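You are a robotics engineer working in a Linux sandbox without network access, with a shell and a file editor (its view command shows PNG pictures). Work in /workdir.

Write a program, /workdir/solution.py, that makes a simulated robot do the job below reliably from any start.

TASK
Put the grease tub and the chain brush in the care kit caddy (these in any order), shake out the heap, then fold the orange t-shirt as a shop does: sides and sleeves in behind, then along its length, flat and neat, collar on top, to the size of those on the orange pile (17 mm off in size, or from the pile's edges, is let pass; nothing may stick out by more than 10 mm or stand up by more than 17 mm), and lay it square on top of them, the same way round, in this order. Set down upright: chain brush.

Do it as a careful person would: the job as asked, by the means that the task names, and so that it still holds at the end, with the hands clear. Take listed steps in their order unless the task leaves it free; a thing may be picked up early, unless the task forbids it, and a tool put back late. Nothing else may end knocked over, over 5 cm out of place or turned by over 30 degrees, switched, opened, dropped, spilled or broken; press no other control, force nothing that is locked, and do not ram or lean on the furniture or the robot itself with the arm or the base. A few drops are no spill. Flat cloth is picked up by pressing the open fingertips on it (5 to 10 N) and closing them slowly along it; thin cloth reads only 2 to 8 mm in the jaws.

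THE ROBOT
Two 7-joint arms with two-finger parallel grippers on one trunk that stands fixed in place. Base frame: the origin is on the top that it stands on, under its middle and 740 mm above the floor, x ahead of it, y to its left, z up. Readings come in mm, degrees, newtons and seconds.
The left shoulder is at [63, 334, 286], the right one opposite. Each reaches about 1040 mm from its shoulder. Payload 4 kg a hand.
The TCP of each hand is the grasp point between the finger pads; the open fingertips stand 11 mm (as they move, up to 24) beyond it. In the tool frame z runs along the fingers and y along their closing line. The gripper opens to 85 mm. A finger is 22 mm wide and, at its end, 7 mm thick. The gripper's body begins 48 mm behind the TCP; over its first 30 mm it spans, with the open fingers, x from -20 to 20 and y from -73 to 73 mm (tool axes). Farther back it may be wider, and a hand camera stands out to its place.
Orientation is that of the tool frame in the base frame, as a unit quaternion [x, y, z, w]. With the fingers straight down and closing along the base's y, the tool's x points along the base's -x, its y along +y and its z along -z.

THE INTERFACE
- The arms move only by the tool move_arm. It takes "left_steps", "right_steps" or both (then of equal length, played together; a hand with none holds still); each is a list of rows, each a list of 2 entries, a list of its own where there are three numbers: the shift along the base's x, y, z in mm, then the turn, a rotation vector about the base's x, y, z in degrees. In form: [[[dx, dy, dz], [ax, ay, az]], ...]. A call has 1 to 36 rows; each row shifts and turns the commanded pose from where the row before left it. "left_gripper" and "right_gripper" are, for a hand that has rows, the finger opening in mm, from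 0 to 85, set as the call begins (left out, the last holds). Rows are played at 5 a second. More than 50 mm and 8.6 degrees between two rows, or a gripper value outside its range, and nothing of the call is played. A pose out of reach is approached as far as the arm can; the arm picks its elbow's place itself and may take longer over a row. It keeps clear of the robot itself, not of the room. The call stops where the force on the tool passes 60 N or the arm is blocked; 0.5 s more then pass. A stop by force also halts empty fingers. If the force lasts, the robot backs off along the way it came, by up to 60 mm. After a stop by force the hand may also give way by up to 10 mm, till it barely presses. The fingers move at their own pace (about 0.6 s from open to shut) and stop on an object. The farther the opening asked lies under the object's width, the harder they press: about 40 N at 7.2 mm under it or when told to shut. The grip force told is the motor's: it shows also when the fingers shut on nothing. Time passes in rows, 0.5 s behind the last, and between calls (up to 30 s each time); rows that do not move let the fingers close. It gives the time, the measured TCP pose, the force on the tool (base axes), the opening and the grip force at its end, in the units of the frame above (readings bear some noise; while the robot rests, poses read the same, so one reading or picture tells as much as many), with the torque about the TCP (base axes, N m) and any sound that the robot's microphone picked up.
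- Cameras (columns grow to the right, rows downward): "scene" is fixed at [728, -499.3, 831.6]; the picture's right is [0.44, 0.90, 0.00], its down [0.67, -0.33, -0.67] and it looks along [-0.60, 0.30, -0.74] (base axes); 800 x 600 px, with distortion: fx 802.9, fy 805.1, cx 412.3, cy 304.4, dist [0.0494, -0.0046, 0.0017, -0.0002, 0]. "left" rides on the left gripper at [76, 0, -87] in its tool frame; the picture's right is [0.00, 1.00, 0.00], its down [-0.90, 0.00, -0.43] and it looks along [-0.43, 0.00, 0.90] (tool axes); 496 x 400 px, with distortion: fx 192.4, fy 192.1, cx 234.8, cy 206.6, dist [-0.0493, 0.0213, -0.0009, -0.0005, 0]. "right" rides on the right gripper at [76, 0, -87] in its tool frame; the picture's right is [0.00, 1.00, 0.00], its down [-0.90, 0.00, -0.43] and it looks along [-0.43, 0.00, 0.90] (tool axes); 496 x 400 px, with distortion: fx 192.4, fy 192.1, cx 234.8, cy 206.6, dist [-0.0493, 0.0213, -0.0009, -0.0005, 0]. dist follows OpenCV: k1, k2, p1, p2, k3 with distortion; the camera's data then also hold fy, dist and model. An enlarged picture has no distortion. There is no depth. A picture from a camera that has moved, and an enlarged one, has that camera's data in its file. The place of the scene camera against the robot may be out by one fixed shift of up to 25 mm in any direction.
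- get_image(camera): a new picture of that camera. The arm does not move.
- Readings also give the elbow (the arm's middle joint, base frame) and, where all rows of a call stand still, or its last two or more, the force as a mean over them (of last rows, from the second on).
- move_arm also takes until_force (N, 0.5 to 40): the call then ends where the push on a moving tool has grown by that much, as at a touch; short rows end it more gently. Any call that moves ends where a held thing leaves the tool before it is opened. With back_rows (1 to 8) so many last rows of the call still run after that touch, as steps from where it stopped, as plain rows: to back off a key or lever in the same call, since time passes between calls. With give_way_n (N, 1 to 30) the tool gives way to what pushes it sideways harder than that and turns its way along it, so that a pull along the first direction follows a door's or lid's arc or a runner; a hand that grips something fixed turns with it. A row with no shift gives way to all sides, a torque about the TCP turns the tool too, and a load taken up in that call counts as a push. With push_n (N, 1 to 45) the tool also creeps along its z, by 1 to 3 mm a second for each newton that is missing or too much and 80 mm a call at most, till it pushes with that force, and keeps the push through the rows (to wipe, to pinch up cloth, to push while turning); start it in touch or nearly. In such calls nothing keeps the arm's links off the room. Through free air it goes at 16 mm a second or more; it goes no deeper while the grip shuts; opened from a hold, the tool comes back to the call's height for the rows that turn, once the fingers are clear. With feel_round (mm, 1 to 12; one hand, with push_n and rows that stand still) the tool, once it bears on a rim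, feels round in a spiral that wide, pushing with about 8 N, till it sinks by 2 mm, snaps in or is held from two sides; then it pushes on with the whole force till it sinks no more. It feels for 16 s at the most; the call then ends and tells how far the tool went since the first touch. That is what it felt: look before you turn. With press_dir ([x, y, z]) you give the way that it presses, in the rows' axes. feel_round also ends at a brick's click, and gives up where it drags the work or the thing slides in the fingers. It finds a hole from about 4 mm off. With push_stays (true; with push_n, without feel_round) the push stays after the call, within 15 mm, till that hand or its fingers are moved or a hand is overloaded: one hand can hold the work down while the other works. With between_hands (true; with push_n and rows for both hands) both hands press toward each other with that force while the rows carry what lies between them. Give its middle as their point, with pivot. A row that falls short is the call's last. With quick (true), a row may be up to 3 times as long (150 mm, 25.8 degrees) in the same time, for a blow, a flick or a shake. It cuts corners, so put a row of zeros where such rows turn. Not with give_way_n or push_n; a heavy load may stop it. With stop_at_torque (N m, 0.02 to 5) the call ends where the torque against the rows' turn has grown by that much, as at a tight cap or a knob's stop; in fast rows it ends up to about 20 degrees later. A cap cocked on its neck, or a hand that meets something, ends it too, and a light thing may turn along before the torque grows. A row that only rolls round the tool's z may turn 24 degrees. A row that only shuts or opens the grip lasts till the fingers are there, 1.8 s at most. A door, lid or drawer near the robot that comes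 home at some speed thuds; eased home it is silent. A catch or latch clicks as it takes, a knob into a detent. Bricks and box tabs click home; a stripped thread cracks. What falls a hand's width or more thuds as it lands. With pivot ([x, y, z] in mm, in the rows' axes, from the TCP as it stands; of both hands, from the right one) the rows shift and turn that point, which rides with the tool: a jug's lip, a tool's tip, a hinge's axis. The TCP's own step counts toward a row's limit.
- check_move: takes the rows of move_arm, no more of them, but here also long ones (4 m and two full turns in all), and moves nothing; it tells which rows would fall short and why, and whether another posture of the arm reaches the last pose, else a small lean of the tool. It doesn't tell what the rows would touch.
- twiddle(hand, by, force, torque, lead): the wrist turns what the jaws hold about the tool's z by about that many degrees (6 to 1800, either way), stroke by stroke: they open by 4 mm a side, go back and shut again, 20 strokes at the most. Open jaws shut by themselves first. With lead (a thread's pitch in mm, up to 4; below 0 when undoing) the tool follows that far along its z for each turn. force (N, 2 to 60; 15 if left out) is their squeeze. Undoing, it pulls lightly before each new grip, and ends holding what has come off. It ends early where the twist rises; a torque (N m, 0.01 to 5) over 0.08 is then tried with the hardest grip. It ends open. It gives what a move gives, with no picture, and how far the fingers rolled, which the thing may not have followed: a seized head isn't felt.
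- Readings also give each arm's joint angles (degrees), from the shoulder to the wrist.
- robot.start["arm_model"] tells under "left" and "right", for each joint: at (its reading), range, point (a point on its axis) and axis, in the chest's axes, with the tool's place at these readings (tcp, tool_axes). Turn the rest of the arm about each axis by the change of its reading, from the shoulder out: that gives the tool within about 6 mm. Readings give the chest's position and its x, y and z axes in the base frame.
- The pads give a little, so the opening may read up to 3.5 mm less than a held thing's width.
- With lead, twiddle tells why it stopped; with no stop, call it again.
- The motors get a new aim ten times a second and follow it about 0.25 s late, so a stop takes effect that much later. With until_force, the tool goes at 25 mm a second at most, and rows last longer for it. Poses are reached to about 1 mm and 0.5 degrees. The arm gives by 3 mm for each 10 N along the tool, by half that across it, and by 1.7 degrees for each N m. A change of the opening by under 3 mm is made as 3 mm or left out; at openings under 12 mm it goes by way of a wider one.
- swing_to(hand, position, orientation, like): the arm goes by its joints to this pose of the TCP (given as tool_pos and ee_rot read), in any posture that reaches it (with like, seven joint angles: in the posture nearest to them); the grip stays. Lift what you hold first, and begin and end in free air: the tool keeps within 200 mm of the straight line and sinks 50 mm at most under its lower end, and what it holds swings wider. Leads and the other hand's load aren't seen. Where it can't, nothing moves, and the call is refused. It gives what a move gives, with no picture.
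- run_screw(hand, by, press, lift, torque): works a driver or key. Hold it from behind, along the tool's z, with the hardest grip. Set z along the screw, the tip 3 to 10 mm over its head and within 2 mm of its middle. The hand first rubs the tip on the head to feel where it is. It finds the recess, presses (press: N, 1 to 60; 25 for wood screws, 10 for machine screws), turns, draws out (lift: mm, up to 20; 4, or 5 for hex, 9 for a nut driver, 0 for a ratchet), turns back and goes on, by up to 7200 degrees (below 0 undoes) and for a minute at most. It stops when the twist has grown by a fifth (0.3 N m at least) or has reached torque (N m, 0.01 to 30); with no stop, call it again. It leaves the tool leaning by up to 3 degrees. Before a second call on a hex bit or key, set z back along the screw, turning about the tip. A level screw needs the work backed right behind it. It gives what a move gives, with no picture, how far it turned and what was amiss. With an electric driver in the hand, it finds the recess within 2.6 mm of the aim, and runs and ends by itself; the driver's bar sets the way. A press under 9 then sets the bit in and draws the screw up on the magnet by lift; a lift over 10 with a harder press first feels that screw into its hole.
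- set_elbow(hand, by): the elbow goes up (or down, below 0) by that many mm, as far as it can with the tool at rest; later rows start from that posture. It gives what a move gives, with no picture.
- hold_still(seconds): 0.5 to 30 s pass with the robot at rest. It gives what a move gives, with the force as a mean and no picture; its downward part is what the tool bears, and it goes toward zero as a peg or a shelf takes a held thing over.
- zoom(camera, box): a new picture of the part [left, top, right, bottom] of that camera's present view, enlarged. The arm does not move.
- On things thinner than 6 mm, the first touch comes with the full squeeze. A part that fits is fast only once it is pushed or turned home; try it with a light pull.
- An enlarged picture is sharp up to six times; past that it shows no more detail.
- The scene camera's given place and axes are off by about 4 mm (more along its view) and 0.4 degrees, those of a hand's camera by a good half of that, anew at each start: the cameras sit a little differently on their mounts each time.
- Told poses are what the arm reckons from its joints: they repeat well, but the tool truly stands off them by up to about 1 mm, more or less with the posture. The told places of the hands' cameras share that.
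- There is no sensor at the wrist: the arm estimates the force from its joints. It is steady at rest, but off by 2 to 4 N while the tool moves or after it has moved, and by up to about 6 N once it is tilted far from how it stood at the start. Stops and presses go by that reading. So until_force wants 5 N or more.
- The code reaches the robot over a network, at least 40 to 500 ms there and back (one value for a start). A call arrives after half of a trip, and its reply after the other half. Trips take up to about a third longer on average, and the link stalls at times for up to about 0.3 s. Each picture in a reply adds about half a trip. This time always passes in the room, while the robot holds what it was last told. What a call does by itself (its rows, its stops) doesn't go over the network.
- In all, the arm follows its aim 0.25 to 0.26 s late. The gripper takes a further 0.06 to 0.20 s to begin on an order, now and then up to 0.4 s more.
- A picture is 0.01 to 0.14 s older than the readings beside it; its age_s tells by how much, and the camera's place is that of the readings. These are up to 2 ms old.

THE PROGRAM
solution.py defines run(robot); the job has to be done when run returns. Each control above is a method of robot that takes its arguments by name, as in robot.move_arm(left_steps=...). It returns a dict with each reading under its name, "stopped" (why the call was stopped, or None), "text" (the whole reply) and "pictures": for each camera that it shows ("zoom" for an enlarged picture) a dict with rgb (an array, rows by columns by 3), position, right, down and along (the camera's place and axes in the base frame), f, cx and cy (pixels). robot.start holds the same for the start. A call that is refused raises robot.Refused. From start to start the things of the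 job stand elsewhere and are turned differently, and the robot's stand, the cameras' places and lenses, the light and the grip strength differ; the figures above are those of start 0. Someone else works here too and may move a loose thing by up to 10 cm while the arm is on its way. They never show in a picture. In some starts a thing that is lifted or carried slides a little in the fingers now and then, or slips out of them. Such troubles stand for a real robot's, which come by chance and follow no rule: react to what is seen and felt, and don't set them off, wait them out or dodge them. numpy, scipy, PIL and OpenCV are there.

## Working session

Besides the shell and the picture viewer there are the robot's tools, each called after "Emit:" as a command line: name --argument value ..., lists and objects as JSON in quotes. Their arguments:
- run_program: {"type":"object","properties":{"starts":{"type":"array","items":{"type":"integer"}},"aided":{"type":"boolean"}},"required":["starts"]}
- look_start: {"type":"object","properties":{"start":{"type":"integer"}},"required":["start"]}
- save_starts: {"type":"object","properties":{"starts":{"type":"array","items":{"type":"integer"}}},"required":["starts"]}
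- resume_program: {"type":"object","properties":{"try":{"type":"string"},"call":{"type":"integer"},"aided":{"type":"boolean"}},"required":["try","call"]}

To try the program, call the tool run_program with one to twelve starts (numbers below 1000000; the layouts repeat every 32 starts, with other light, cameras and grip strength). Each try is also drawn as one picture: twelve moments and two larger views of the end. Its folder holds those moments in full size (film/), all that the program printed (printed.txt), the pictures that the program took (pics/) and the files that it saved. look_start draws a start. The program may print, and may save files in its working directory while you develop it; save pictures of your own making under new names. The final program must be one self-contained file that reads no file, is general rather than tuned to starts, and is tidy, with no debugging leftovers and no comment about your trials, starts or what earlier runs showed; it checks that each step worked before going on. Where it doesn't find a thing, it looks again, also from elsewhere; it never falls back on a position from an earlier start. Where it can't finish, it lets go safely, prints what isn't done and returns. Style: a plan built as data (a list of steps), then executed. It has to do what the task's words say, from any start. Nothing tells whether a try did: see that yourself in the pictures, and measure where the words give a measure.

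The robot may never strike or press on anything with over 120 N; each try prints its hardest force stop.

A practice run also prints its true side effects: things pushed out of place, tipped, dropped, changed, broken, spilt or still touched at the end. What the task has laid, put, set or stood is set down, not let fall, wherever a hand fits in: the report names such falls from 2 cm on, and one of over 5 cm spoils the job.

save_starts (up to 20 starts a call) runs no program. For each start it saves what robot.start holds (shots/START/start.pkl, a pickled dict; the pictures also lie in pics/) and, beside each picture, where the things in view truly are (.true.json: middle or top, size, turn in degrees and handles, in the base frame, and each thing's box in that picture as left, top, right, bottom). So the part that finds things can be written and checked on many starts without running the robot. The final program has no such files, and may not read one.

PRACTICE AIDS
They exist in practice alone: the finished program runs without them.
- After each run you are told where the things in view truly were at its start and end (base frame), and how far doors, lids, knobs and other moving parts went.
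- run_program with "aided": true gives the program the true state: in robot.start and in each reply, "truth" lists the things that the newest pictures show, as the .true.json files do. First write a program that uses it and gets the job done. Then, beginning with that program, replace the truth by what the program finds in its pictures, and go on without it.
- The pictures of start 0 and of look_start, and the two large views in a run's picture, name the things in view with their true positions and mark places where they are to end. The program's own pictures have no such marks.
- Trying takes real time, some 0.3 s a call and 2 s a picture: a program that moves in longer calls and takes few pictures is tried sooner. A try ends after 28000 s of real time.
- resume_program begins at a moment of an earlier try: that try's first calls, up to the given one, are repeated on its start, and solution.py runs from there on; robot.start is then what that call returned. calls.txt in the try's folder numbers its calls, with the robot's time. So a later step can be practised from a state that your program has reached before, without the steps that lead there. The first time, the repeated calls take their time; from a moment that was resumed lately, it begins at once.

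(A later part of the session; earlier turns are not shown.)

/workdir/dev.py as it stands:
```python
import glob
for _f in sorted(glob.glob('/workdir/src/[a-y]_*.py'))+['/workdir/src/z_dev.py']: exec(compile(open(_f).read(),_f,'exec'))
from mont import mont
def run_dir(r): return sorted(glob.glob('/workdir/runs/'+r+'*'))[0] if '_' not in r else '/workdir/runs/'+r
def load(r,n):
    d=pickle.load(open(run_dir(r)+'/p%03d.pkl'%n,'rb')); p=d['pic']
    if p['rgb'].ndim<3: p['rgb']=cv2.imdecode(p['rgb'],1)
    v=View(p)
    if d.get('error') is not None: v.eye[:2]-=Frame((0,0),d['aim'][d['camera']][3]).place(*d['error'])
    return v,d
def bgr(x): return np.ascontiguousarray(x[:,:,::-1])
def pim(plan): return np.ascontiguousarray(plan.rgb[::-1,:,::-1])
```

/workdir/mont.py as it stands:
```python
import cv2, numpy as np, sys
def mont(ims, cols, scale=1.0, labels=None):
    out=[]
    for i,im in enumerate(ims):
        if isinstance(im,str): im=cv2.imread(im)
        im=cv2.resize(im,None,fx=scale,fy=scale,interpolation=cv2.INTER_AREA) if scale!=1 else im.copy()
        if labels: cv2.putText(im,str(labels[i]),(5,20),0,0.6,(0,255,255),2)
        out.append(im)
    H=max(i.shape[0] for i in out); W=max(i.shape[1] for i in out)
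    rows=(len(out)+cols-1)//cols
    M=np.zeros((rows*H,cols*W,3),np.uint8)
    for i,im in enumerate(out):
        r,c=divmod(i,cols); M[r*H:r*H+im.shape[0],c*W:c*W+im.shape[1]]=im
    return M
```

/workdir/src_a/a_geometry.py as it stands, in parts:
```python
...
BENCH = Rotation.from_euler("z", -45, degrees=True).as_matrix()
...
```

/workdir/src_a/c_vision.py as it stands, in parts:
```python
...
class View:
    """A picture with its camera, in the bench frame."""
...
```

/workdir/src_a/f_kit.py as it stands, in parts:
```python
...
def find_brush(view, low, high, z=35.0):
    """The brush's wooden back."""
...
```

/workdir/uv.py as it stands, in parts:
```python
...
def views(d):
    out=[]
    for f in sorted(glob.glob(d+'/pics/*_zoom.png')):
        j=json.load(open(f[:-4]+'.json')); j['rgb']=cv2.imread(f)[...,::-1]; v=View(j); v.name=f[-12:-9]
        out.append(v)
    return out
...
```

```bash
cd /workdir; cat > uz.py <<'EOF'
from dev import *
import json,sys
d='runs/'+sys.argv[1]; truth=(BENCH.T@[float(sys.argv[2]),float(sys.argv[3]),0])[:2]; ims=[]
print(truth)
for f in sorted(glob.glob(d+'/pics/*_right.png')+glob.glob(d+'/pics/*_zoom.png'))[:int(sys.argv[4])]:
    j=json.load(open(f[:-4]+'.json')); j['rgb']=cv2.imread(f)[...,::-1]; v=View(j)
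    if v.eye[0]<250 or f.endswith('right.png') and v.eye[2]>260: continue
    try: s=find_brush(v,truth-130,truth+130)
    except Exception as e: print(f[-13:],'err'); continue
    print(f[-13:],v.eye.round(),s and ((s.origin-truth).round(1),round(s.angle)))
    if f.endswith('right.png'):
        im=bgr(v.rgb); cv2.putText(im,f[-13:-10],(3,16),0,0.5,(0,255,255),2); ims.append(cv2.resize(im,(496,400)))
n=3; ims=ims[:6]; ims+=[ims[0]*0]*(-len(ims)%n)
cv2.imwrite('v/b.png',np.vstack([np.hstack(ims[i:i+n]) for i in range(0,len(ims),n)]))
EOF
python3 uz.py 071_start131 191 -322 40
```

```text
[362.74577875 -92.63098834]
/005_zoom.png err
/009_zoom.png err
/015_zoom.png [490.  -5. 468.] (array([-5.8,  2. ]), 91)
020_right.png [330.  96. 194.] (array([-6.5, -0. ]), 90)
/032_zoom.png [490.  -3. 470.] (array([-5.5,  2. ]), 90)
/035_zoom.png [460.  44. 310.] (array([-5.4,  1. ]), 91)
/038_zoom.png [ 460. -116.  310.] (array([-5. ,  1.5]), 90)
046_right.png [378. -86. 217.] (array([ 5.5, -3. ]), 93)
053_right.png [365.  51. 168.] (array([-5.5,  1.1]), 93)
059_right.png [383. -86. 216.] (array([ 5.1, -2.5]), 92)
066_right.png [366.  52. 168.] (array([-5.3,  1.1]), 92)
/070_zoom.png [491.  -4. 470.] (array([-5.9,  2.4]), 91)
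/074_zoom.png [460.  44. 310.] (array([-5.2,  1. ]), 92)
/077_zoom.png [ 461. -116.  310.] (array([-5.1,  1.5]), 92)
083_right.png [380. -84. 216.] (array([ 5., -3.]), 92)
089_right.png [363.  51. 168.] (array([-5. ,  1.1]), 92)
095_right.png [381. -86. 216.] (array([ 5.5, -3. ]), 91)
101_right.png [365.  51. 168.] (array([-5. ,  1.1]), 92)
/106_zoom.png [490.  -3. 469.] (array([-5.5,  2. ]), 90)
/109_zoom.png [461.  43. 311.] (array([-5.4,  1. ]), 92)
/112_zoom.png [ 460. -117.  311.] (array([-5.1,  1.4]), 92)
118_right.png [380. -85. 217.] (array([ 5.6, -2.5]), 93)
124_right.png [364.  51. 168.] (array([-5.1,  1.2]), 92)
130_right.png [383. -86. 217.] (array([ 5.2, -2.5]), 92)
136_right.png [365.  52. 168.] (array([-5.4,  1.5]), 93)
```

View /workdir/v/b.png

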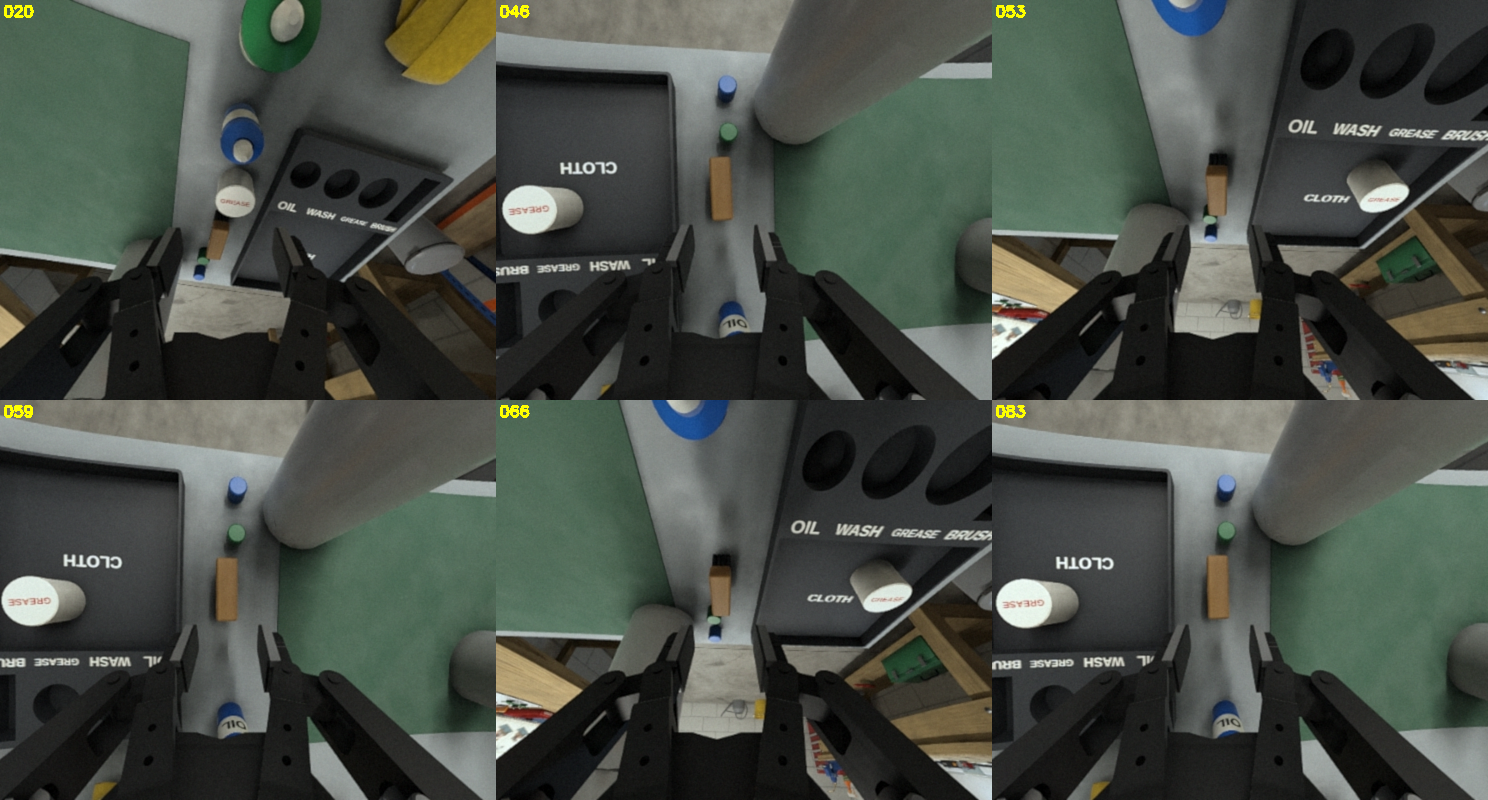

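```bash
cd /workdir; grep -n "def check_camera" -A45 src/*.py | head -90; grep -n "def look" -A22 src/b_arms.py; grep -n "class View" -A40 src/c_vision.py; cat start0/pics/000_scene.true.json 2>/dev/null | head -40; ls shots | head -3
```

```text
src/g_spread.py:11:def check_camera(job):
src/g_spread.py-12-    """Looks at the heap twice from one place, with the left hand turned half round: what differs is its camera's error."""
src/g_spread.py-13-    arms = job.arms
src/g_spread.py-14-    heap = find_cloth(arms, "left", [viewpoint(place, 460, -90) for place in HEAP_VIEWS], CLOTH_AREA, 20)
src/g_spread.py-15-    centre, seen = np.clip(heap, [120, 150], [290, 250]), []
src/g_spread.py-16-    for yaw in (-100, 80):
src/g_spread.py-17-        arms.travel({"left": [*(centre - CAMERA_OUT * toward(yaw)), 420 - CAMERA_UP, yaw]})
src/g_spread.py-18-        seen.append(warm_hue(close_look(arms, "left", centre - 140, centre + 140, 10).rgb)[1])
src/g_spread.py-19-    match = cv2.matchTemplate(seen[0], seen[1][20:-20, 20:-20], cv2.TM_CCOEFF_NORMED)
src/g_spread.py-20-    _, score, _, peak = cv2.minMaxLoc(match)
src/g_spread.py-21-    log("camera error", Frame((20, 20), -100).own(peak).round(1) / 2, round(score, 3)) #DEV
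src/g_spread.py-22-    if score > 0.9:
src/g_spread.py-23-        arms.camera_error["left"] += Frame((20, 20), -100).own(peak) / 2
src/g_spread.py-24-
src/g_spread.py-25-
src/g_spread.py-26-def make_room(job):
src/g_spread.py-27-    """Takes the left hand out of the right one's way."""
src/g_spread.py-28-    job.arms.travel({"left": [[200, 300, 356, -90], [-50, 180, 306, -60]]}, grip=40)
src/g_spread.py-29-    job.arms.untwist("left")
src/g_spread.py-30-
src/g_spread.py-31-
src/g_spread.py-32-def free_length(job):
src/g_spread.py-33-    """How far along the wall the bench is clear of the care kit."""
src/g_spread.py-34-    return min([centre[0] for centre, height in job.bottles if height > 50] + [job.caddy.origin[0] - CADDY_SIZE[0] / 2 - 20])
src/g_spread.py-35-
src/g_spread.py-36-
src/g_spread.py-37-def find_heap(job):
src/g_spread.py-38-    """A close look at the heap, from above."""
src/g_spread.py-39-    arms = job.arms
src/g_spread.py-40-    arms.things = kit_rods(job)
src/g_spread.py-41-    centre = find_cloth(arms, "right", [viewpoint(np.add(place, (90, -60)), 487, 90) for place in HEAP_VIEWS], CLOTH_AREA, 20)
src/g_spread.py-42-    arms.travel({"right": viewpoint(centre + [-20, 30], 360, 100)})
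src/g_spread.py-43-    plan = close_look(arms, "right", centre - 180, centre + 180)
src/g_spread.py-44-    return plan, cloth_mask(plan)
src/g_spread.py-45-
src/g_spread.py-46-
src/g_spread.py-47-def open_heap(job):
src/g_spread.py-48-    """Lifts the heap by a sleeve and by a fold, and draws it out so that the other sleeve lies free."""
src/g_spread.py-49-    arms = job.arms
src/g_spread.py-50-    plan, mask = find_heap(job)
src/g_spread.py-51-    centre = plan.grid[mask].mean(0)
src/g_spread.py-52-    tip, tip_out = cloth_tip(plan, mask, toward(113), 3)
src/g_spread.py-53-    fold, fold_out = cloth_tip(plan, mask, toward(heading(tip - centre) + 80))
src/g_spread.py-54-    dev_draw("heap", plan, mask, [tip, fold]) #DEV
src/g_spread.py-55-    tip, fold = tip - 11 * tip_out, fold - 15 * fold_out
src/g_spread.py-56-    left_yaw = nearest_yaw("left", fold, heading(fold_out), 0)
270:    def look(self, camera, box=None):
271-        if box is None:
272-            reply = self.robot.get_image(camera=camera)
273-        else:
274-            reply = self.robot.zoom(camera=camera, box=[int(round(side)) for side in box])
275-        trace_picture(self, camera, box, reply) #DEV
276-        view = View(reply["pictures"][camera if box is None else "zoom"])
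277-        if camera in HANDS:
278-            view.eye[:2] -= Frame((0, 0), self.aim[camera][3]).place(*self.camera_error[camera])
279-        return view
6:class View:
7-    """A picture with its camera, in the bench frame."""
8-
9-    def __init__(self, picture):
10-        self.rgb = np.ascontiguousarray(picture["rgb"])
11-        self.eye = BENCH.T @ picture["position"]
12-        self.axes = np.array([picture["right"], picture["down"], picture["along"]]) @ BENCH
13-        self.matrix = np.array([[picture["f"], 0, picture["cx"]],
14-                                [0, picture.get("fy", picture["f"]), picture["cy"]], [0, 0, 1.0]])
15-        self.dist = np.zeros(5) if picture.get("dist") is None else np.array(picture["dist"], float)
16-
17-    def project(self, points):
18-        local = (np.asarray(points, float) - self.eye) @ self.axes.T
19-        depth = np.maximum(local[..., 2], 1e-3)
20-        x, y = np.clip(local[..., 0] / depth, -3, 3), np.clip(local[..., 1] / depth, -3, 3)
21-        k1, k2, p1, p2, k3 = self.dist
22-        r2 = x * x + y * y
23-        gain = 1 + np.minimum(r2, 3) * (k1 + np.minimum(r2, 3) * (k2 + np.minimum(r2, 3) * k3))
24-        x, y = (x * gain + 2 * p1 * x * y + p2 * (r2 + 2 * x * x),
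25-                y * gain + p1 * (r2 + 2 * y * y) + 2 * p2 * x * y)
26-        return np.stack([x, y], -1) * np.diag(self.matrix)[:2] + self.matrix[:2, 2]
27-
28-    def rays(self, pixels):
29-        flat = cv2.undistortPoints(np.asarray(pixels, float).reshape(-1, 1, 2), self.matrix, self.dist)[:, 0]
30-        return np.column_stack([flat, np.ones(len(flat))]) @ self.axes
31-
32-    def on_level(self, pixels, z):
33-        rays = self.rays(pixels)
34-        return (self.eye + rays * ((z - self.eye[2]) / np.minimum(rays[:, 2:], -1e-3)))[:, :2]
35-
36-    def box_round(self, points, border=6):
37-        pixels = self.project(points)
38-        size = self.rgb.shape[1::-1]
39-        return [*np.clip(pixels.min(0) - border, 0, size), *np.clip(pixels.max(0) + border, 0, size)]
40-
41-    def plan(self, low, high, z, scale=1.0):
42-        return Plan(self, low, high, z, scale)
43-
44-
45-class Plan:
46-    """A picture laid onto the level z, seen from above: columns along u, rows along v."""
0
1
10
```

View /workdir/start0/pics/000_scene.png

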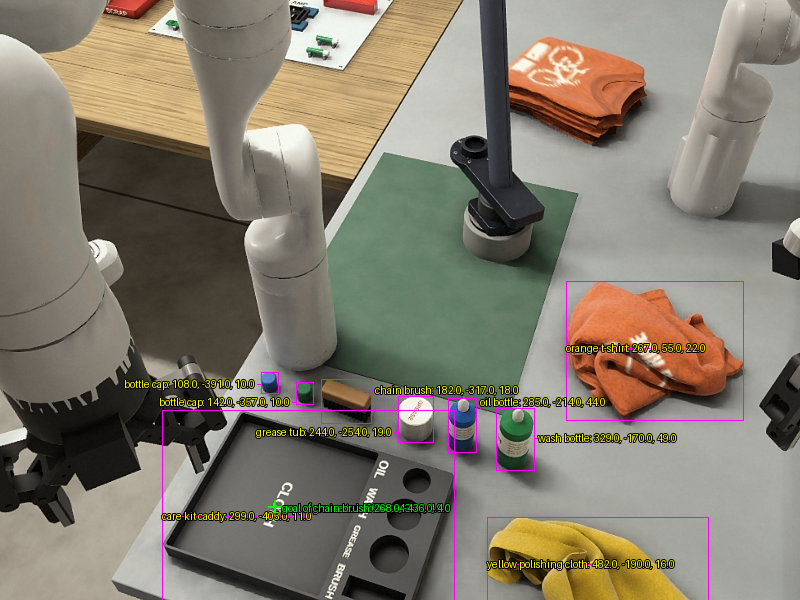

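```bash
cd /workdir; cat uw.py; cat uy.py; for r in 067 071; do echo == $r; python3 uy.py $r 2>&1 | tail -30; done
```

```text
"uw.py RUN [starts]: what the program itself measured at the pile"
from uv import *
def yaw_of(v):
    x=np.cross(v.axes[0],-0.43*v.axes[1]+0.9*v.axes[2]); # tool y x tool z
    z=unit(-0.43*v.axes[1]+0.9*v.axes[2]); y=v.axes[0]; A=np.column_stack([np.cross(y,z),y,z])
    return pose_from_reading(np.zeros(3),Rotation.from_matrix(BENCH@A).as_quat())[3]
def cam_error(d):
    vs=views(d)[:2]; j=sorted(glob.glob(d+'/pics/*_left.png'))[1]; p=json.load(open(j[:-4]+'.json')); p['rgb']=cv2.imread(j)[...,::-1]
    plan=View(p).plan(*CLOTH_AREA,20,2); centre=np.clip(plan.grid[cloth_mask(plan)].mean(0),[120,150],[290,250])
    seen=[warm_hue(v.plan(centre-140,centre+140,10).rgb)[1] for v in vs]
    _,score,_,peak=cv2.minMaxLoc(cv2.matchTemplate(seen[0],seen[1][20:-20,20:-20],cv2.TM_CCOEFF_NORMED))
    return Frame((20,20),-100).own(peak)/2,score
class J: pass
class A:
    def travel(s,*a,**k): pass
    def untwist(s,*a): pass
def setup(run_,s):
    d='runs/%s_start%s'%(run_,s); e,score=cam_error(d); first,sets=pile_sets(d)
    for v in first+sum(sets,[]): v.eye[:2]-=Frame((0,0),yaw_of(v)).place(*e*(score>0.9))
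    v=first[-1]; c=v.on_level([np.array(v.rgb.shape[1::-1])/2],52)[0]
    for _ in range(2):
        plan=v.plan(c-190,c+190,52); mask=cloth_mask(plan); c=plan.grid[mask].mean(0)
    pile,mis=min([fit_outline(plan,mask,FOLDED,Frame(c+113*toward(a),a)) for a in (60,90,120)],key=lambda f:np.abs(f[1]).mean())
    return e,score,pile,sets
import dev
def own_view(pile,vs):
    job=J(); job.relief=None; job.pile=pile; job.arms=A(); it=iter(vs); top_shirt.__globals__['close_view']=lambda *a:next(it); top_shirt.__globals__['log']=lambda *a:None
    return top_shirt(job)
if __name__=='__main__':
    run_=sys.argv[1]; T=json.load(open('truth_%s.json'%run_))
    for s,(x,y,yaw,nx,ny) in T.items():
        if len(sys.argv)>2 and s not in sys.argv[2:]: continue
        F=Frame((BENCH.T@[x,y,0])[:2],135+yaw); e,score,pile,sets=setup(run_,s)
        print(s,'cam',e.round(1),round(score,2),'pile middle err',F.own(pile.place(*PILE_MIDDLE)).round(1),round(pile.angle-F.angle,1),'at',F.origin.round())
        for vs in (sets if len(sys.argv)>2 else sets[:1]+sets[-1:]):
            own,h=own_view(pile,vs); print('   ',vs[0].name,(top_edges(own)-PILE_MIDDLE).round().tolist(),'h',h.max().round(),np.median(h).round(),[ (p-PILE_MIDDLE).round().astype(int).tolist() for p in humps(own,h,32)],'eye',vs[0].eye.round(),vs[1].eye.round(),vs[2].eye.round())
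"uy.py RUN..: the shirt just after it was laid, and at the end"
from uw import *
def figures(own):
    fold,top=top_edges(own)[:,1]; aside=np.mean([side_edges(own,fold+y,5) for y in (40,55,70)])
    hi=np.mean([side_edges(own,top-y,5) for y in (50,65,80)])
    slant=fold_at(own,aside+55)-fold_at(own,aside-55)
    E=np.array([side_edges(own,y,5) for y in np.arange(fold+20,top-35,5)])
    return 'fold %4d top %4d aside %3d hi %3d slant %3d out %3d %3d'%(fold+106,top+106,aside,hi,slant,np.nanmax(E[:,0])-94.5,-np.nanmin(E[:,1])-94.5)
ims=[]
for run_ in sys.argv[1:]:
    for s in json.load(open('truth_%s.json'%run_)):
        try:
            e,score,pile,sets=setup(run_,s); a=own_view(pile,sets[0]); b=own_view(pile,sets[-1])
        except Exception as x: print(s,'-'); continue
        print(s,figures(a[0]),'h %2d %2d |'%(a[1].max(),np.median(a[1])),figures(b[0]),flush=True)
        im=measure(sets[0],Frame(pile.place(*PILE_MIDDLE),pile.angle))[0]; cv2.putText(im,s,(3,16),0,0.5,(0,255,255),2); ims.append(cv2.resize(im,(188,210)))
n=8; ims+=[ims[0]*0]*(-len(ims)%n)
cv2.imwrite('v/a.png',np.vstack([np.hstack(ims[i:i+n]) for i in range(0,len(ims),n)]))
== 067
112 fold  -99 top  107 aside   9 hi  10 slant  -4 out   6 -11 h 38 26 | fold -107 top  111 aside   3 hi   3 slant  -7 out   5  -6
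113 fold -111 top   99 aside  -4 hi   6 slant -14 out   2   7 h 47 36 | fold -116 top  102 aside  -3 hi   0 slant -14 out   0   2
114 fold -115 top  108 aside  -5 hi  -1 slant  -8 out  -4   5 h 51 32 | fold -117 top  108 aside  -5 hi  -3 slant  -7 out  -3   5
115 fold -100 top  108 aside   7 hi   7 slant   1 out   6  -7 h 50 25 | fold -110 top  116 aside   4 hi   5 slant  -6 out   6  -3
116 fold  -97 top  110 aside   5 hi   2 slant  -3 out   4  -7 h 33 23 | fold -118 top  115 aside   2 hi  -4 slant   4 out   2  -3
117 fold -107 top  104 aside   4 hi   0 slant  -3 out   3  -4 h 43 30 | fold -109 top  120 aside   3 hi   0 slant  -2 out   2  -2
118 fold  -98 top  123 aside  27 hi   9 slant  27 out  28 -12 h 48 26 | fold -109 top  113 aside   7 hi  15 slant   1 out  11 -10
119 fold -100 top  116 aside   3 hi   8 slant   2 out   0  -4 h 47 31 | fold -106 top  115 aside   1 hi   6 slant   8 out   1  -5
120 fold  -88 top  117 aside   8 hi   6 slant  -4 out   4  -9 h 47 29 | fold -113 top  112 aside   0 hi  -2 slant  -8 out  -2  -4
121 fold  -89 top  145 aside  23 hi   8 slant  29 out  28  -9 h 40 25 | fold -116 top  107 aside   7 hi  11 slant  -7 out  10  -7
122 fold -103 top  117 aside   4 hi   8 slant   1 out   3  -9 h 44 30 | fold -108 top  105 aside   2 hi   7 slant   1 out   5  -7
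123 -
== 071
155 fold -105 top  103 aside   5 hi   4 slant   2 out   1 -10 h 48 29 | fold -105 top  116 aside   8 hi   6 slant   0 out   2  -8
124 fold  -98 top  131 aside   7 hi   6 slant   1 out   4 -10 h 46 29 | fold -112 top  108 aside   4 hi   9 slant  -2 out   5  -8
125 fold -106 top  106 aside   4 hi   4 slant  -5 out   4  -4 h 39 24 | fold -108 top  118 aside   3 hi   4 slant  -5 out   3  -3
126 fold -104 top  110 aside   0 hi   2 slant   3 out   1  -2 h 43 30 | fold -110 top  118 aside   0 hi   0 slant   0 out   2  -2
127 fold -103 top  125 aside   8 hi   5 slant  11 out   5  -9 h 52 34 | fold -114 top  109 aside   3 hi   8 slant   0 out   4  -5
128 fold -104 top  102 aside   2 hi   4 slant   2 out  -2  -4 h 47 23 | fold -102 top  114 aside   3 hi   2 slant  -3 out  -1  -4
129 fold -110 top  104 aside   6 hi   7 slant   0 out   6  -5 h 47 27 | fold -112 top  114 aside   5 hi   4 slant   3 out   6  -4
130 fold -105 top  104 aside  -1 hi   9 slant   2 out   1   1 h 42 24 | fold -103 top  111 aside   0 hi   9 slant  -1 out   4   0
132 fold -110 top  110 aside   5 hi   3 slant  -3 out   2  -8 h 45 27 | fold -114 top  106 aside   5 hi   1 slant  -1 out   3  -4
133 fold -100 top  115 aside   2 hi   6 slant   1 out   0  -7 h 42 25 | fold -102 top  112 aside  -3 hi  -3 slant   5 out  -4   3
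134 fold -100 top  106 aside   3 hi   7 slant   0 out  -1  -7 h 46 32 | fold -104 top  114 aside   4 hi   7 slant   0 out   0  -9
```

```bash
cd /workdir; cat src/h_fold.py; grep -n "def tug" -A32 src/d_handling.py
```

```text
# ---------------------------------------------------------------------------------------------
# Folding
# ---------------------------------------------------------------------------------------------
ARCH = np.array([[0.12, 0.45], [0.3, 0.85], [0.5, 1.0], [0.7, 0.8], [0.88, 0.3], [1.0, 0.0]])
FOLDED_WIDTH, FOLDED_LENGTH = 186.0, 236.0


def cloth_points(job):
    """The places that the shirt covers, in its own frame."""
    plan, mask = job.sight or survey(job)
    return job.shirt.own(plan.grid[opened(mask, 3)])


def collar_top(own):
    return np.percentile(own[own[:, 1] > -60, 1], 99.7)


def side_edges(own, y, band=12):
    """Where the outline lies on either side, the wall's side first."""
    row = own[abs(own[:, 1] - y) < band, 0]
    if not len(row):
        raise Spoilt("the shirt's outline is not where it should be")
    return np.percentile(row, [99.5, 0.5])


def align_frame(job, lowest):
    """Lays the shirt's frame along the middle of the folded strip, with its origin at the collar's top."""
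    own, rows = cloth_points(job), np.arange(lowest, -40, 15)
    slope, offset = np.polyfit(rows, [side_edges(own, y).mean() for y in rows], 1)
    job.shirt = Frame(job.shirt.place(offset, 0), job.shirt.angle + np.degrees(np.arctan(slope)))
    job.shirt = Frame(job.shirt.place(0, collar_top(cloth_points(job))), job.shirt.angle)
    return cloth_points(job)


def find_cuff(job, side):
    """Where to pinch a sleeve: its distance from the middle line, and its y."""
    own = cloth_points(job) * [side, 1]
    upper = own[own[:, 1] > -175]
    reach = upper @ [1, 0.15]
    return upper[reach > reach.max() - 3].mean(0) - [7, 4]


def tucked_in(job, side):
    """How far the outline falls short at a shoulder or under an arm."""
    plan, mask = job.sight
    places = job.shirt.place(side * np.array([130, 150, HALF_BODY, HALF_BODY]), np.array([-38, -50, -215, -240]))
    return max(-plan.sample(depth_map(plan, mask), places).min(), 0)


def stretch_sleeves(job):
    """Draws the sleeves apart until the chest lies flat."""
    arms, shirt, sides = job.arms, job.shirt, {"left": 1, "right": -1}
    cuffs = {hand: find_cuff(job, side) for hand, side in sides.items()}
    slack = {hand: 2 * tucked_in(job, side) for hand, side in sides.items()}
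    log("cuffs", np.round(list(cuffs.values())).tolist(), "slack", np.round(list(slack.values()))) #DEV
    spots = {hand: (*shirt.place(sides[hand] * x, y), shirt.angle) for hand, (x, y) in cuffs.items()}
    arms.travel({hand: [u, v, 130, yaw] for hand, (u, v, yaw) in spots.items()})
    take_edges(arms, spots, {hand: -side * shirt.across for hand, side in sides.items()}, least=1.5)
    ends = {hand: [*shirt.place(sides[hand] * min(x + slack[hand] + 4, 222), max(y, -135)), 18, shirt.angle]
            for hand, (x, y) in cuffs.items()}
    ways = {hand: [moved(arms.aim[hand][:4], up=10), end, moved(end, up=-10)] for hand, end in ends.items()}
    with contextlib.suppress(Slip):
        arms.go(arms.plan(ways, spacing=20), step=6)
    arms.grip(HANDS, 30)
    locate_shirt(job)


def arch(start, end, height):
    return [moved(start + (end - start) * share, up=height * rise) for share, rise in ARCH]


def turn_over(arms, ends, steepness, spare, plays):
    """Carries the pinched cloth over in an arch, to a stop for each hand. Shortly before it is laid down, spare tells for
    each hand how much too far out the crease lies; for each play that this exceeds, the cloth is lifted and carried farther."""
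    starts, first = {hand: arms.aim[hand][:4].copy() for hand in ends}, 0
    for play in (*plays, None):
        spans = {hand: end[:2] - starts[hand][:2] for hand, end in ends.items()}
        ways = {hand: arch(starts[hand], end, steepness[hand] * norm(spans[hand]) / 2) for hand, end in ends.items()}
        arms.travel({hand: way[first:-1] for hand, way in ways.items()}, step=30)
        check_hold(arms, ends)
        excess = {hand: np.clip(spare(hand), 0, 25) for hand in ends if play is not None}
        if not excess or max(excess.values()) < play:
            break
        arms.travel({hand: way[3:1:-1] for hand, way in ways.items()}, step=30)
        ends, first = {hand: moved(end, 2 * excess[hand] * unit(spans[hand])) for hand, end in ends.items()}, 2
    arms.travel({hand: way[-1] for hand, way in ways.items()}, step=30)


def seen_by(job, hand, y, level):
    """The places of the shirt, in its own frame, that a hand's camera sees round a point of its middle line."""
    centre = job.shirt.place(0, y)
    plan = job.arms.look(hand).plan(centre - 190, centre + 190, level)
    own = job.shirt.own(plan.grid[opened(orange(plan.rgb) & plan.seen, 2)])
    return own[abs(own[:, 0]) < HALF_BODY]


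def loose_parts(job, side):
    """Where to pinch the hem's corner and the sleeve on one side, as far as they still lie outside."""
    own, grips = cloth_points(job) * [side, 1], {}
    low, limit = own[own[:, 1] < -350], 132
    if side > 0 and len(low):
        limit = min(np.percentile(low[:, 0], 2) + FOLDED_WIDTH + 22, limit)
    if np.sum(low[:, 0] > limit) > 100:
        hem = np.percentile(low[abs(low[:, 0] - limit + 7) < 15, 1], 0.7)
        grips["left"] = np.array([side_edges(own, hem + 22)[0] - 6, hem + 18])
    if np.sum((own[:, 0] > 132) & (own[:, 1] > -175)) > 300:
        grips["right"] = find_cuff(job, side)
    return grips


def fold_side(job, side):
    """Folds one side with its sleeve in over the back."""
    arms, shirt, second = job.arms, job.shirt, side > 0
    grips = loose_parts(job, side)
    if not grips:
        return
    own = cloth_points(job) * [side, 1]
    rows = {"left": (own[:, 1].min() + 55, 30), "right": (-110, 50)}
    creases = {"left": (side_edges(own, *rows["left"]).sum() + FOLDED_WIDTH) / 2, "right": FOLDED_WIDTH / 2}
    if second:
        creases = {hand: side_edges(own, *rows[hand])[1] + FOLDED_WIDTH for hand in HANDS}
    bulge = {"left": 2, "right": 8}
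    log("grips", side, np.round(list(grips.values())).tolist(), np.round(list(creases.values())), round(tucked_in(job, side))) #DEV

    def spare(hand):
        edges = side_edges(seen_by(job, hand, rows[hand][0], 10) * [side, 1], *rows[hand])
        log("crease", side, hand, edges.round(), (edges[0] - creases[hand]).round()) #DEV
        return edges[0] - (edges[1] + FOLDED_WIDTH + bulge[hand] if second else creases[hand] + 20)

    spots = {hand: (*shirt.place(side * x, y), shirt.angle) for hand, (x, y) in grips.items()}
    arms.travel({hand: [u, v, 130, yaw] for hand, (u, v, yaw) in spots.items()})
    take_edges(arms, spots, {hand: -side * shirt.across for hand in spots}, least=1.2, depths=(0,))
    allowance = {"left": 15, "right": 17} if second else {"left": 15, "right": 8}
    levels = {"left": 12, "right": 21 if second else 15}
    ends = {hand: np.array([*shirt.place(side * (2 * creases[hand] - x + allowance[hand]), y), levels[hand], shirt.angle])
            for hand, (x, y) in grips.items()}
    try:
        turn_over(arms, ends, {"left": 0.9, "right": 0.75}, spare, (9, 9))
    except Slip:
        arms.travel({hand: [moved(end, up=20), end] for hand, end in ends.items()}, step=30)
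    stroke_out(arms, -side * shirt.across, 22, {hand: levels[hand] for hand in ends})
    survey(job)
    log("crease after", side, [(side_edges(cloth_points(job) * [side, 1], *rows[hand]) - [creases[hand], 0]).round().tolist() for hand in HANDS]) #DEV
    if loose_parts(job, side):
        raise Trouble("a part of that side still lies outside")


def fold_length(job):
    """Folds the hem up to the shoulders."""
    if cloth_points(job)[:, 1].min() > -300:
        return
    own = align_frame(job, -390)
    arms, shirt = job.arms, job.shirt
    widths = [np.ptp(side_edges(own, y)) for y in range(-390, -50, 40)]
    if max(widths) > FOLDED_WIDTH + 45 or min(widths) < FOLDED_WIDTH - 45:
        raise Spoilt("the folded sides do not run straight")
    places = side_edges(own, -395, 20) + [-16, 16]
    grips = {hand: (x, own[abs(own[:, 0] - x) < 10, 1].min() + 9) for hand, x in zip(HANDS, places)}
    hem = np.mean([y for x, y in grips.values()])
    log("grips", np.round(list(grips.values())).tolist(), "widths", np.round(widths)) #DEV

    def spare(hand):
        seen = seen_by(job, hand, -130, 15) * [1 if hand == "left" else -1, 1]
        fold = np.median([seen[abs(seen[:, 0] - x) < 4, 1].min(initial=-200) for x in range(30, 75, 5)])
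        top = np.clip(seen[:, 1].max(initial=0), 0, 20)
        log("fold", hand, fold.round(), "top", seen[:, 1].max().round()) #DEV
        return 0.36 * (top - fold - FOLDED_LENGTH)

    yaws = {"left": shirt.angle + 90, "right": shirt.angle + 270}
    spots = {hand: (*shirt.place(x, y), yaws[hand]) for hand, (x, y) in grips.items()}
    arms.travel({"left": [[60, 330, 250, -20], [*spots["left"][:2], 100, yaws["left"]]],
                 "right": [[250, 80, 250, 130], [*spots["right"][:2], 100, yaws["right"]]]})
    take_edges(arms, spots, {hand: shirt.along for hand in HANDS}, 44, from_outside=True)
    goals = {"left": -99, "right": -109}
    ends = {hand: np.array([*shirt.place(x, goals[hand] + hem - y), 26, yaws[hand]]) for hand, (x, y) in grips.items()}
    try:
        turn_over(arms, ends, {hand: 0.85 for hand in HANDS}, spare, (0,))
    except Slip:
        back = {hand: arch(arms.aim[hand][:4], np.array([u, v, 12, yaw]), 80) for hand, (u, v, yaw) in spots.items()}
        arms.travel(back, step=30)
        raise
    stroke_out(arms, shirt.along, 30, {hand: 29 for hand in HANDS})
    arms.travel({"left": [moved(arms.aim["left"][:4], up=90), [*shirt.place(100, -200), 250, 0]],
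                 "right": [moved(arms.aim["right"][:4], up=130), [380, 0, 260, 120]]})
98:def tug(arms, edge, outward, by, level, near_yaw, aside=(0, 0)):
99-    """The left hand pinches an edge of the folded shirt and draws it outward, and aside."""
100-    spot = edge - 9 * outward
101-    yaw = nearest_yaw("left", spot, heading(outward) + 90, near_yaw)
102-    arms.travel({"left": [*spot, level + 65, yaw]}, grip=38)
103-    low = arms.plan({"left": [[*spot, level, yaw]]}, 38, cant=0)["left"][-1]
104-    arms.go({"left": [moved(low, up=60), moved(grazing(low, 38), up=level)]}, step=13)
105-    for gap in (28, 18, 0):
106-        arms.go({"left": moved(arms.aim["left"], -5 * outward)}, grip=gap)
107-    with contextlib.suppress(Slip):
108-        arms.go({"left": [moved(arms.aim["left"], up=11), moved(arms.aim["left"], by * outward + aside, 11)]}, step=6)
109-    arms.grip(["left"], 26)
110-    arms.go({"left": [moved(arms.aim["left"], 14 * outward, 4), moved(arms.aim["left"], 14 * outward, 65)]}, step=12)
111-
112-
113-def shake(arms, across):
114-    """Both hands flick the hanging cloth to and fro."""
115-    swings = [(-50, 0), (50, -50)] * 2 + [(0, 0), (0, 0)]
116-    arms.go({hand: [moved(arms.aim[hand], out * across, up) for out, up in swings] for hand in HANDS}, step=149, quick=True)
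117-
118-
119-def pair(centre, angle, width, z, yaws):
120-    """Stops for both hands, side by side: angle is the direction from the left one to the right one."""
121-    return {hand: [*(np.asarray(centre) + side * width / 2 * toward(angle)), z, yaw]
122-            for hand, side, yaw in zip(HANDS, (-1, 1), yaws)}
123-
124-
125-def in_turn(*pairs):
126-    return {hand: [stops[hand] for stops in pairs] for hand in HANDS}
```

```bash
cd /workdir; python3 uv.py 071 2>&1 | tail -14; python3 uw.py 071 155 125 128 130 133 134 2>&1 | cut -c1-110
```

```text
155 341 x  -80.. 97 ( -86.. 99) y -103(-105)..116 len 221 top 31 med 24 neck [-10. 104.] sets 6
124 346 x  -82.. 99 ( -84..103) y -114(-118)..104 len 222 top 30 med 23 neck [ -4. 101.] sets 5
125 287 x  -88.. 97 ( -89..102) y -111(-113)..113 len 226 top 25 med 21 neck [-14. 106.] sets 3
126 362 x  -87.. 91 ( -92.. 98) y -112(-113)..116 len 229 top 32 med 26 neck [ -3. 103.] sets 5
127 389 x  -86.. 96 ( -90..100) y -114(-118)..106 len 224 top 33 med 27 neck [-3. 92.] sets 7
128 339 x  -84.. 92 ( -89.. 94) y -102(-106)..110 len 216 top 27 med 20 neck [  5. 107.] sets 4
129 311 x  -86.. 98 ( -90..104) y -115(-117)..110 len 227 top 29 med 21 neck [-8. 99.] sets 4
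130 341 x  -90.. 98 ( -93..102) y  -98(-102)..114 len 216 top 30 med 20 neck [ 11. 105.] sets 4
132 322 x  -88.. 94 ( -92.. 97) y -112(-114)..107 len 221 top 28 med 21 neck [-2. 98.] sets 3
133 382 x  -92.. 90 ( -99.. 95) y  -88( -91)..123 len 214 top 31 med 21 neck [-18. 109.] sets 8
134 436 x  -76.. 95 ( -83.. 97) y -108(-109)..109 len 218 top 34 med 27 neck [-18. 102.] sets 13
155 cam [0.7 0.9] 1.0 pile middle err [1.2 1.8] 0.6 at [-177.  -37.]
    264 [[-82.0, -105.0], [91.0, 103.0]] h 48.0 30.0 [[31, -76], [1, -56], [-35, -53], [51, -46], [74, -19], [
    289 [[-80.0, -105.0], [92.0, 97.0]] h 36.0 27.0 [[43, -84], [55, -50], [74, -24], [5, 16], [-64, 48]] eye 
    304 [[-81.0, -105.0], [92.0, 115.0]] h 33.0 25.0 [[70, -49]] eye [-196.  -68.  410.] [-255.  -32.  408.] [
    315 [[-81.0, -105.0], [93.0, 117.0]] h 35.0 27.0 [[47, -77], [72, -51], [74, -15]] eye [-195.  -67.  409.]
    329 [[-80.0, -105.0], [95.0, 116.0]] h 34.0 26.0 [[55, -48]] eye [-196.  -68.  409.] [-256.  -32.  408.] [
    341 [[-80.0, -105.0], [95.0, 116.0]] h 32.0 25.0 [] eye [-194.  -67.  409.] [-256.  -32.  409.] [-188. -11
125 cam [-2.2  1.9] 1.0 pile middle err [-0.5 -3.3] -0.2 at [-257.  -51.]
    248 [[-87.0, -106.0], [95.0, 106.0]] h 39.0 25.0 [[-49, -78], [-18, -59], [16, -46], [-50, -42], [51, -37]
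    273 [[-88.0, -110.0], [95.0, 105.0]] h 27.0 21.0 [] eye [-272.  -88.  408.] [-333.  -54.  409.] [-219. -12
    287 [[-90.0, -108.0], [96.0, 118.0]] h 26.0 22.0 [] eye [-272.  -89.  409.] [-332.  -54.  409.] [-219. -12
128 cam [-2.3  1.4] 1.0 pile middle err [-0.7 -1.4] 0.6 at [-376.   37.]
    287 [[-83.0, -104.0], [90.0, 102.0]] h 48.0 24.0 [[67, -80], [30, -72], [55, -46], [-51, 56], [-9, 62], [-
    312 [[-83.0, -108.0], [92.0, 107.0]] h 38.0 21.0 [[-52, 61]] eye [-390.    2.  409.] [-450.   36.  409.] [
    327 [[-86.0, -102.0], [90.0, 114.0]] h 32.0 20.0 [[62, -22]] eye [-389.    2.  409.] [-451.   36.  409.] [
    339 [[-86.0, -102.0], [91.0, 114.0]] h 27.0 20.0 [] eye [-390.    1.  409.] [-450.   36.  409.] [-329.  -3
130 cam [-0.6 -0.4] 1.0 pile middle err [1.1 2.9] -0.2 at [-250.   30.]
    264 [[-88.0, -105.0], [95.0, 104.0]] h 42.0 25.0 [[72, -79], [20, -77], [-21, -53], [47, -53], [-56, -44],
    289 [[-88.0, -106.0], [94.0, 95.0]] h 27.0 20.0 [] eye [-273.   -4.  404.] [-342.   26.  398.] [-207.  -37
    305 [[-91.0, -105.0], [94.0, 104.0]] h 32.0 20.0 [[52, -45]] eye [-261.   -5.  408.] [-331.   29.  404.] [
    341 [[-91.0, -103.0], [96.0, 111.0]] h 30.0 20.0 [] eye [-270.   -7.  404.] [-335.   22.  398.] [-206.  -3
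133 cam [ 2.3 -1.4] 1.0 pile middle err [ 5.5 11.1] 2.6 at [-221.  -76.]
    253 [[-84.0, -100.0], [92.0, 115.0]] h 42.0 25.0 [[-1, -66], [34, -57], [-35, -54], [67, -42], [-57, -25],
    279 [[-85.0, -101.0], [92.0, 113.0]] h 26.0 20.0 [] eye [-245.  -98.  408.] [-305.  -63.  409.] [-200. -13
    293 [[-84.0, -99.0], [92.0, 115.0]] h 26.0 20.0 [] eye [-246.  -97.  408.] [-306.  -63.  408.] [-199. -134
    311 [[-85.0, -104.0], [92.0, 104.0]] h 25.0 20.0 [] eye [-245.  -98.  408.] [-306.  -64.  408.] [-199. -13
    329 [[-86.0, -107.0], [91.0, 99.0]] h 29.0 22.0 [] eye [-245.  -98.  407.] [-306.  -64.  408.] [-200. -133
    338 [[-86.0, -107.0], [90.0, 100.0]] h 29.0 21.0 [] eye [-253.  -98.  406.] [-305.  -63.  409.] [-200. -13
    356 [[-92.0, -116.0], [87.0, 89.0]] h 30.0 21.0 [] eye [-245.  -97.  408.] [-306.  -63.  408.] [-201. -132
    382 [[-94.0, -102.0], [89.0, 112.0]] h 32.0 21.0 [] eye [-245.  -98.  408.] [-306.  -62.  408.] [-199. -13
134 cam [-1.2  1.7] 1.0 pile middle err [-0.3 -3.6] -0.3 at [-272.   46.]
    264 [[-78.0, -100.0], [92.0, 106.0]] h 47.0 32.0 [[41, -89], [8, -73], [-24, -55], [38, -53], [53, -20], [
    290 [[-78.0, -105.0], [91.0, 111.0]] h 41.0 30.0 [[-23, -56], [40, -52], [54, -1], [28, 24], [-6, 37], [-3
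    303 [[-79.0, -105.0], [91.0, 115.0]] h 37.0 28.0 [[-24, -56], [40, -52], [74, -49], [51, -17], [38, 17], [
    327 [[-78.0, -104.0], [92.0, 114.0]] h 36.0 29.0 [[-62, -76], [-21, -56], [40, -50], [39, -14], [-44, -9],
    344 [[-78.0, -105.0], [93.0, 114.0]] h 35.0 27.0 [[41, -49]] eye [-292.    3.  403.] [-352.   39.  403.] [
    356 [[-76.0, -104.0], [94.0, 115.0]] h 34.0 27.0 [[41, -50]] eye [-292.    4.  403.] [-353.   39.  404.] [
    365 [[-77.0, -104.0], [93.0, 114.0]] h 35.0 27.0 [[41, -50]] eye [-292.    4.  403.] [-352.   40.  405.] [
    378 [[-78.0, -105.0], [93.0, 113.0]] h 35.0 28.0 [[-21, -56], [41, -49], [56, -16]] eye [-291.    4.  404.
    389 [[-78.0, -104.0], [93.0, 115.0]] h 33.0 27.0 [[41, -50]] eye [-291.    3.  404.] [-352.   40.  404.] [
    398 [[-78.0, -105.0], [93.0, 114.0]] h 35.0 27.0 [[-20, -56], [41, -50]] eye [-290.    3.  404.] [-352.   
    413 [[-80.0, -104.0], [93.0, 114.0]] h 36.0 28.0 [[-22, -56], [41, -50]] eye [-292.    5.  404.] [-352.   
    424 [[-78.0, -104.0], [94.0, 114.0]] h 35.0 28.0 [[-21, -56], [40, -50]] eye [-292.    4.  404.] [-353.   
    436 [[-78.0, -104.0], [93.0, 114.0]] h 35.0 28.0 [[41, -49]] eye [-293.    5.  403.] [-353.   40.  405.] [
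```

```bash
cd /workdir; python3 uv.py 067 2>&1 | tail -14; python3 uw.py 067 2>&1 | grep cam; python3 uw.py 071 2>&1 | grep cam
```

```text
112 347 x  -88.. 94 ( -90.. 98) y -107(-115)..108 len 223 top 28 med 20 neck [-14.  95.] sets 5
113 406 x  -96.. 90 (-101.. 93) y  -93(-125)..100 len 225 top 33 med 27 neck [-17.  89.] sets 8
114 312 x  -96.. 91 (-101.. 93) y -120(-124)..103 len 227 top 32 med 27 neck [-4. 98.] sets 4
115 307 x  -84.. 99 ( -90..102) y -114(-117)..110 len 227 top 30 med 23 neck [  2. 106.] sets 4
116 317 x  -92.. 87 ( -95.. 95) y -121(-127)..109 len 236 top 25 med 20 neck [-16. 101.] sets 4
117 323 x  -88.. 96 ( -92.. 98) y -106(-107)..123 len 230 top 30 med 23 neck [ -7. 110.] sets 4
118 338 x  -78..101 ( -82..107) y -108(-112)..116 len 228 top 28 med 21 neck [  0. 114.] sets 5
119 301 x  -87.. 93 ( -90.. 97) y -107(-108)..111 len 219 top 31 med 24 neck [-1. 99.] sets 3
120 320 x  -87.. 90 ( -90.. 93) y -111(-119)..111 len 230 top 30 med 21 neck [  2. 101.] sets 5
121 348 x  -76..106 ( -84..121) y  -96(-102)..123 len 225 top 31 med 23 neck [  8. 118.] sets 5
122 354 x  -84.. 97 ( -87..100) y -113(-116).. 98 len 214 top 32 med 24 neck [ -7. 101.] sets 5
112 cam [1.2 0.8] 1.0 pile middle err [-1.1 -2.1] 0.1 at [-284.   17.]
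113 cam [ 0.5 -0.1] 1.0 pile middle err [-2.1 -2. ] 1.1 at [-211.   13.]
114 cam [-0.7  4.7] 1.0 pile middle err [-0.1 -0.2] 0.6 at [-233.  -25.]
115 cam [-0.4  3.6] 1.0 pile middle err [-1.  -2.6] 0.1 at [-270.    7.]
116 cam [3.7 0.9] 1.0 pile middle err [-0.9 -3.6] -0.5 at [-288.    2.]
117 cam [-2.6 -0.6] 1.0 pile middle err [-0.4  0.2] 0.7 at [-290.  -35.]
118 cam [0.3 1.5] 1.0 pile middle err [2.  1.5] -2.4 at [-301.   21.]
119 cam [ 1.  -0.2] 1.0 pile middle err [ 1.2 -2.2] 0.3 at [-223.  -72.]
120 cam [ 0.6 -2.6] 1.0 pile middle err [ 1.6 -4.2] 0.1 at [-257.    5.]
121 cam [0.7 0.9] 1.0 pile middle err [ 4.1 15. ] -6.7 at [-293.  -49.]
122 cam [5.  2.7] 1.0 pile middle err [ 1.1 -1.4] 0.9 at [-279.  -49.]
123 cam [ 0.9 -3.7] 1.0 pile middle err [2.  1.4] 0.4 at [-177.  -38.]
155 cam [0.7 0.9] 1.0 pile middle err [1.2 1.8] 0.6 at [-177.  -37.]
124 cam [2.  2.7] 1.0 pile middle err [ 2.5 -2.2] -1.2 at [-288.  -33.]
125 cam [-2.2  1.9] 1.0 pile middle err [-0.5 -3.3] -0.2 at [-257.  -51.]
126 cam [-0.5  0.1] 1.0 pile middle err [ 0.8 -2.9] 0.4 at [-272.  -22.]
127 cam [-0.2  1.6] 1.0 pile middle err [-0.9 -1.5] -0.1 at [-293.   -1.]
128 cam [-2.3  1.4] 1.0 pile middle err [-0.7 -1.4] 0.6 at [-376.   37.]
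129 cam [3.4 1.9] 1.0 pile middle err [ 3.  -1.6] -1.4 at [-187.  -71.]
130 cam [-0.6 -0.4] 1.0 pile middle err [1.1 2.9] -0.2 at [-250.   30.]
132 cam [-0.3 -1.5] 1.0 pile middle err [-1. -1.] -0.4 at [-250.  -78.]
133 cam [ 2.3 -1.4] 1.0 pile middle err [ 5.5 11.1] 2.6 at [-221.  -76.]
134 cam [-1.2  1.7] 1.0 pile middle err [-0.3 -3.6] -0.3 at [-272.   46.]
```

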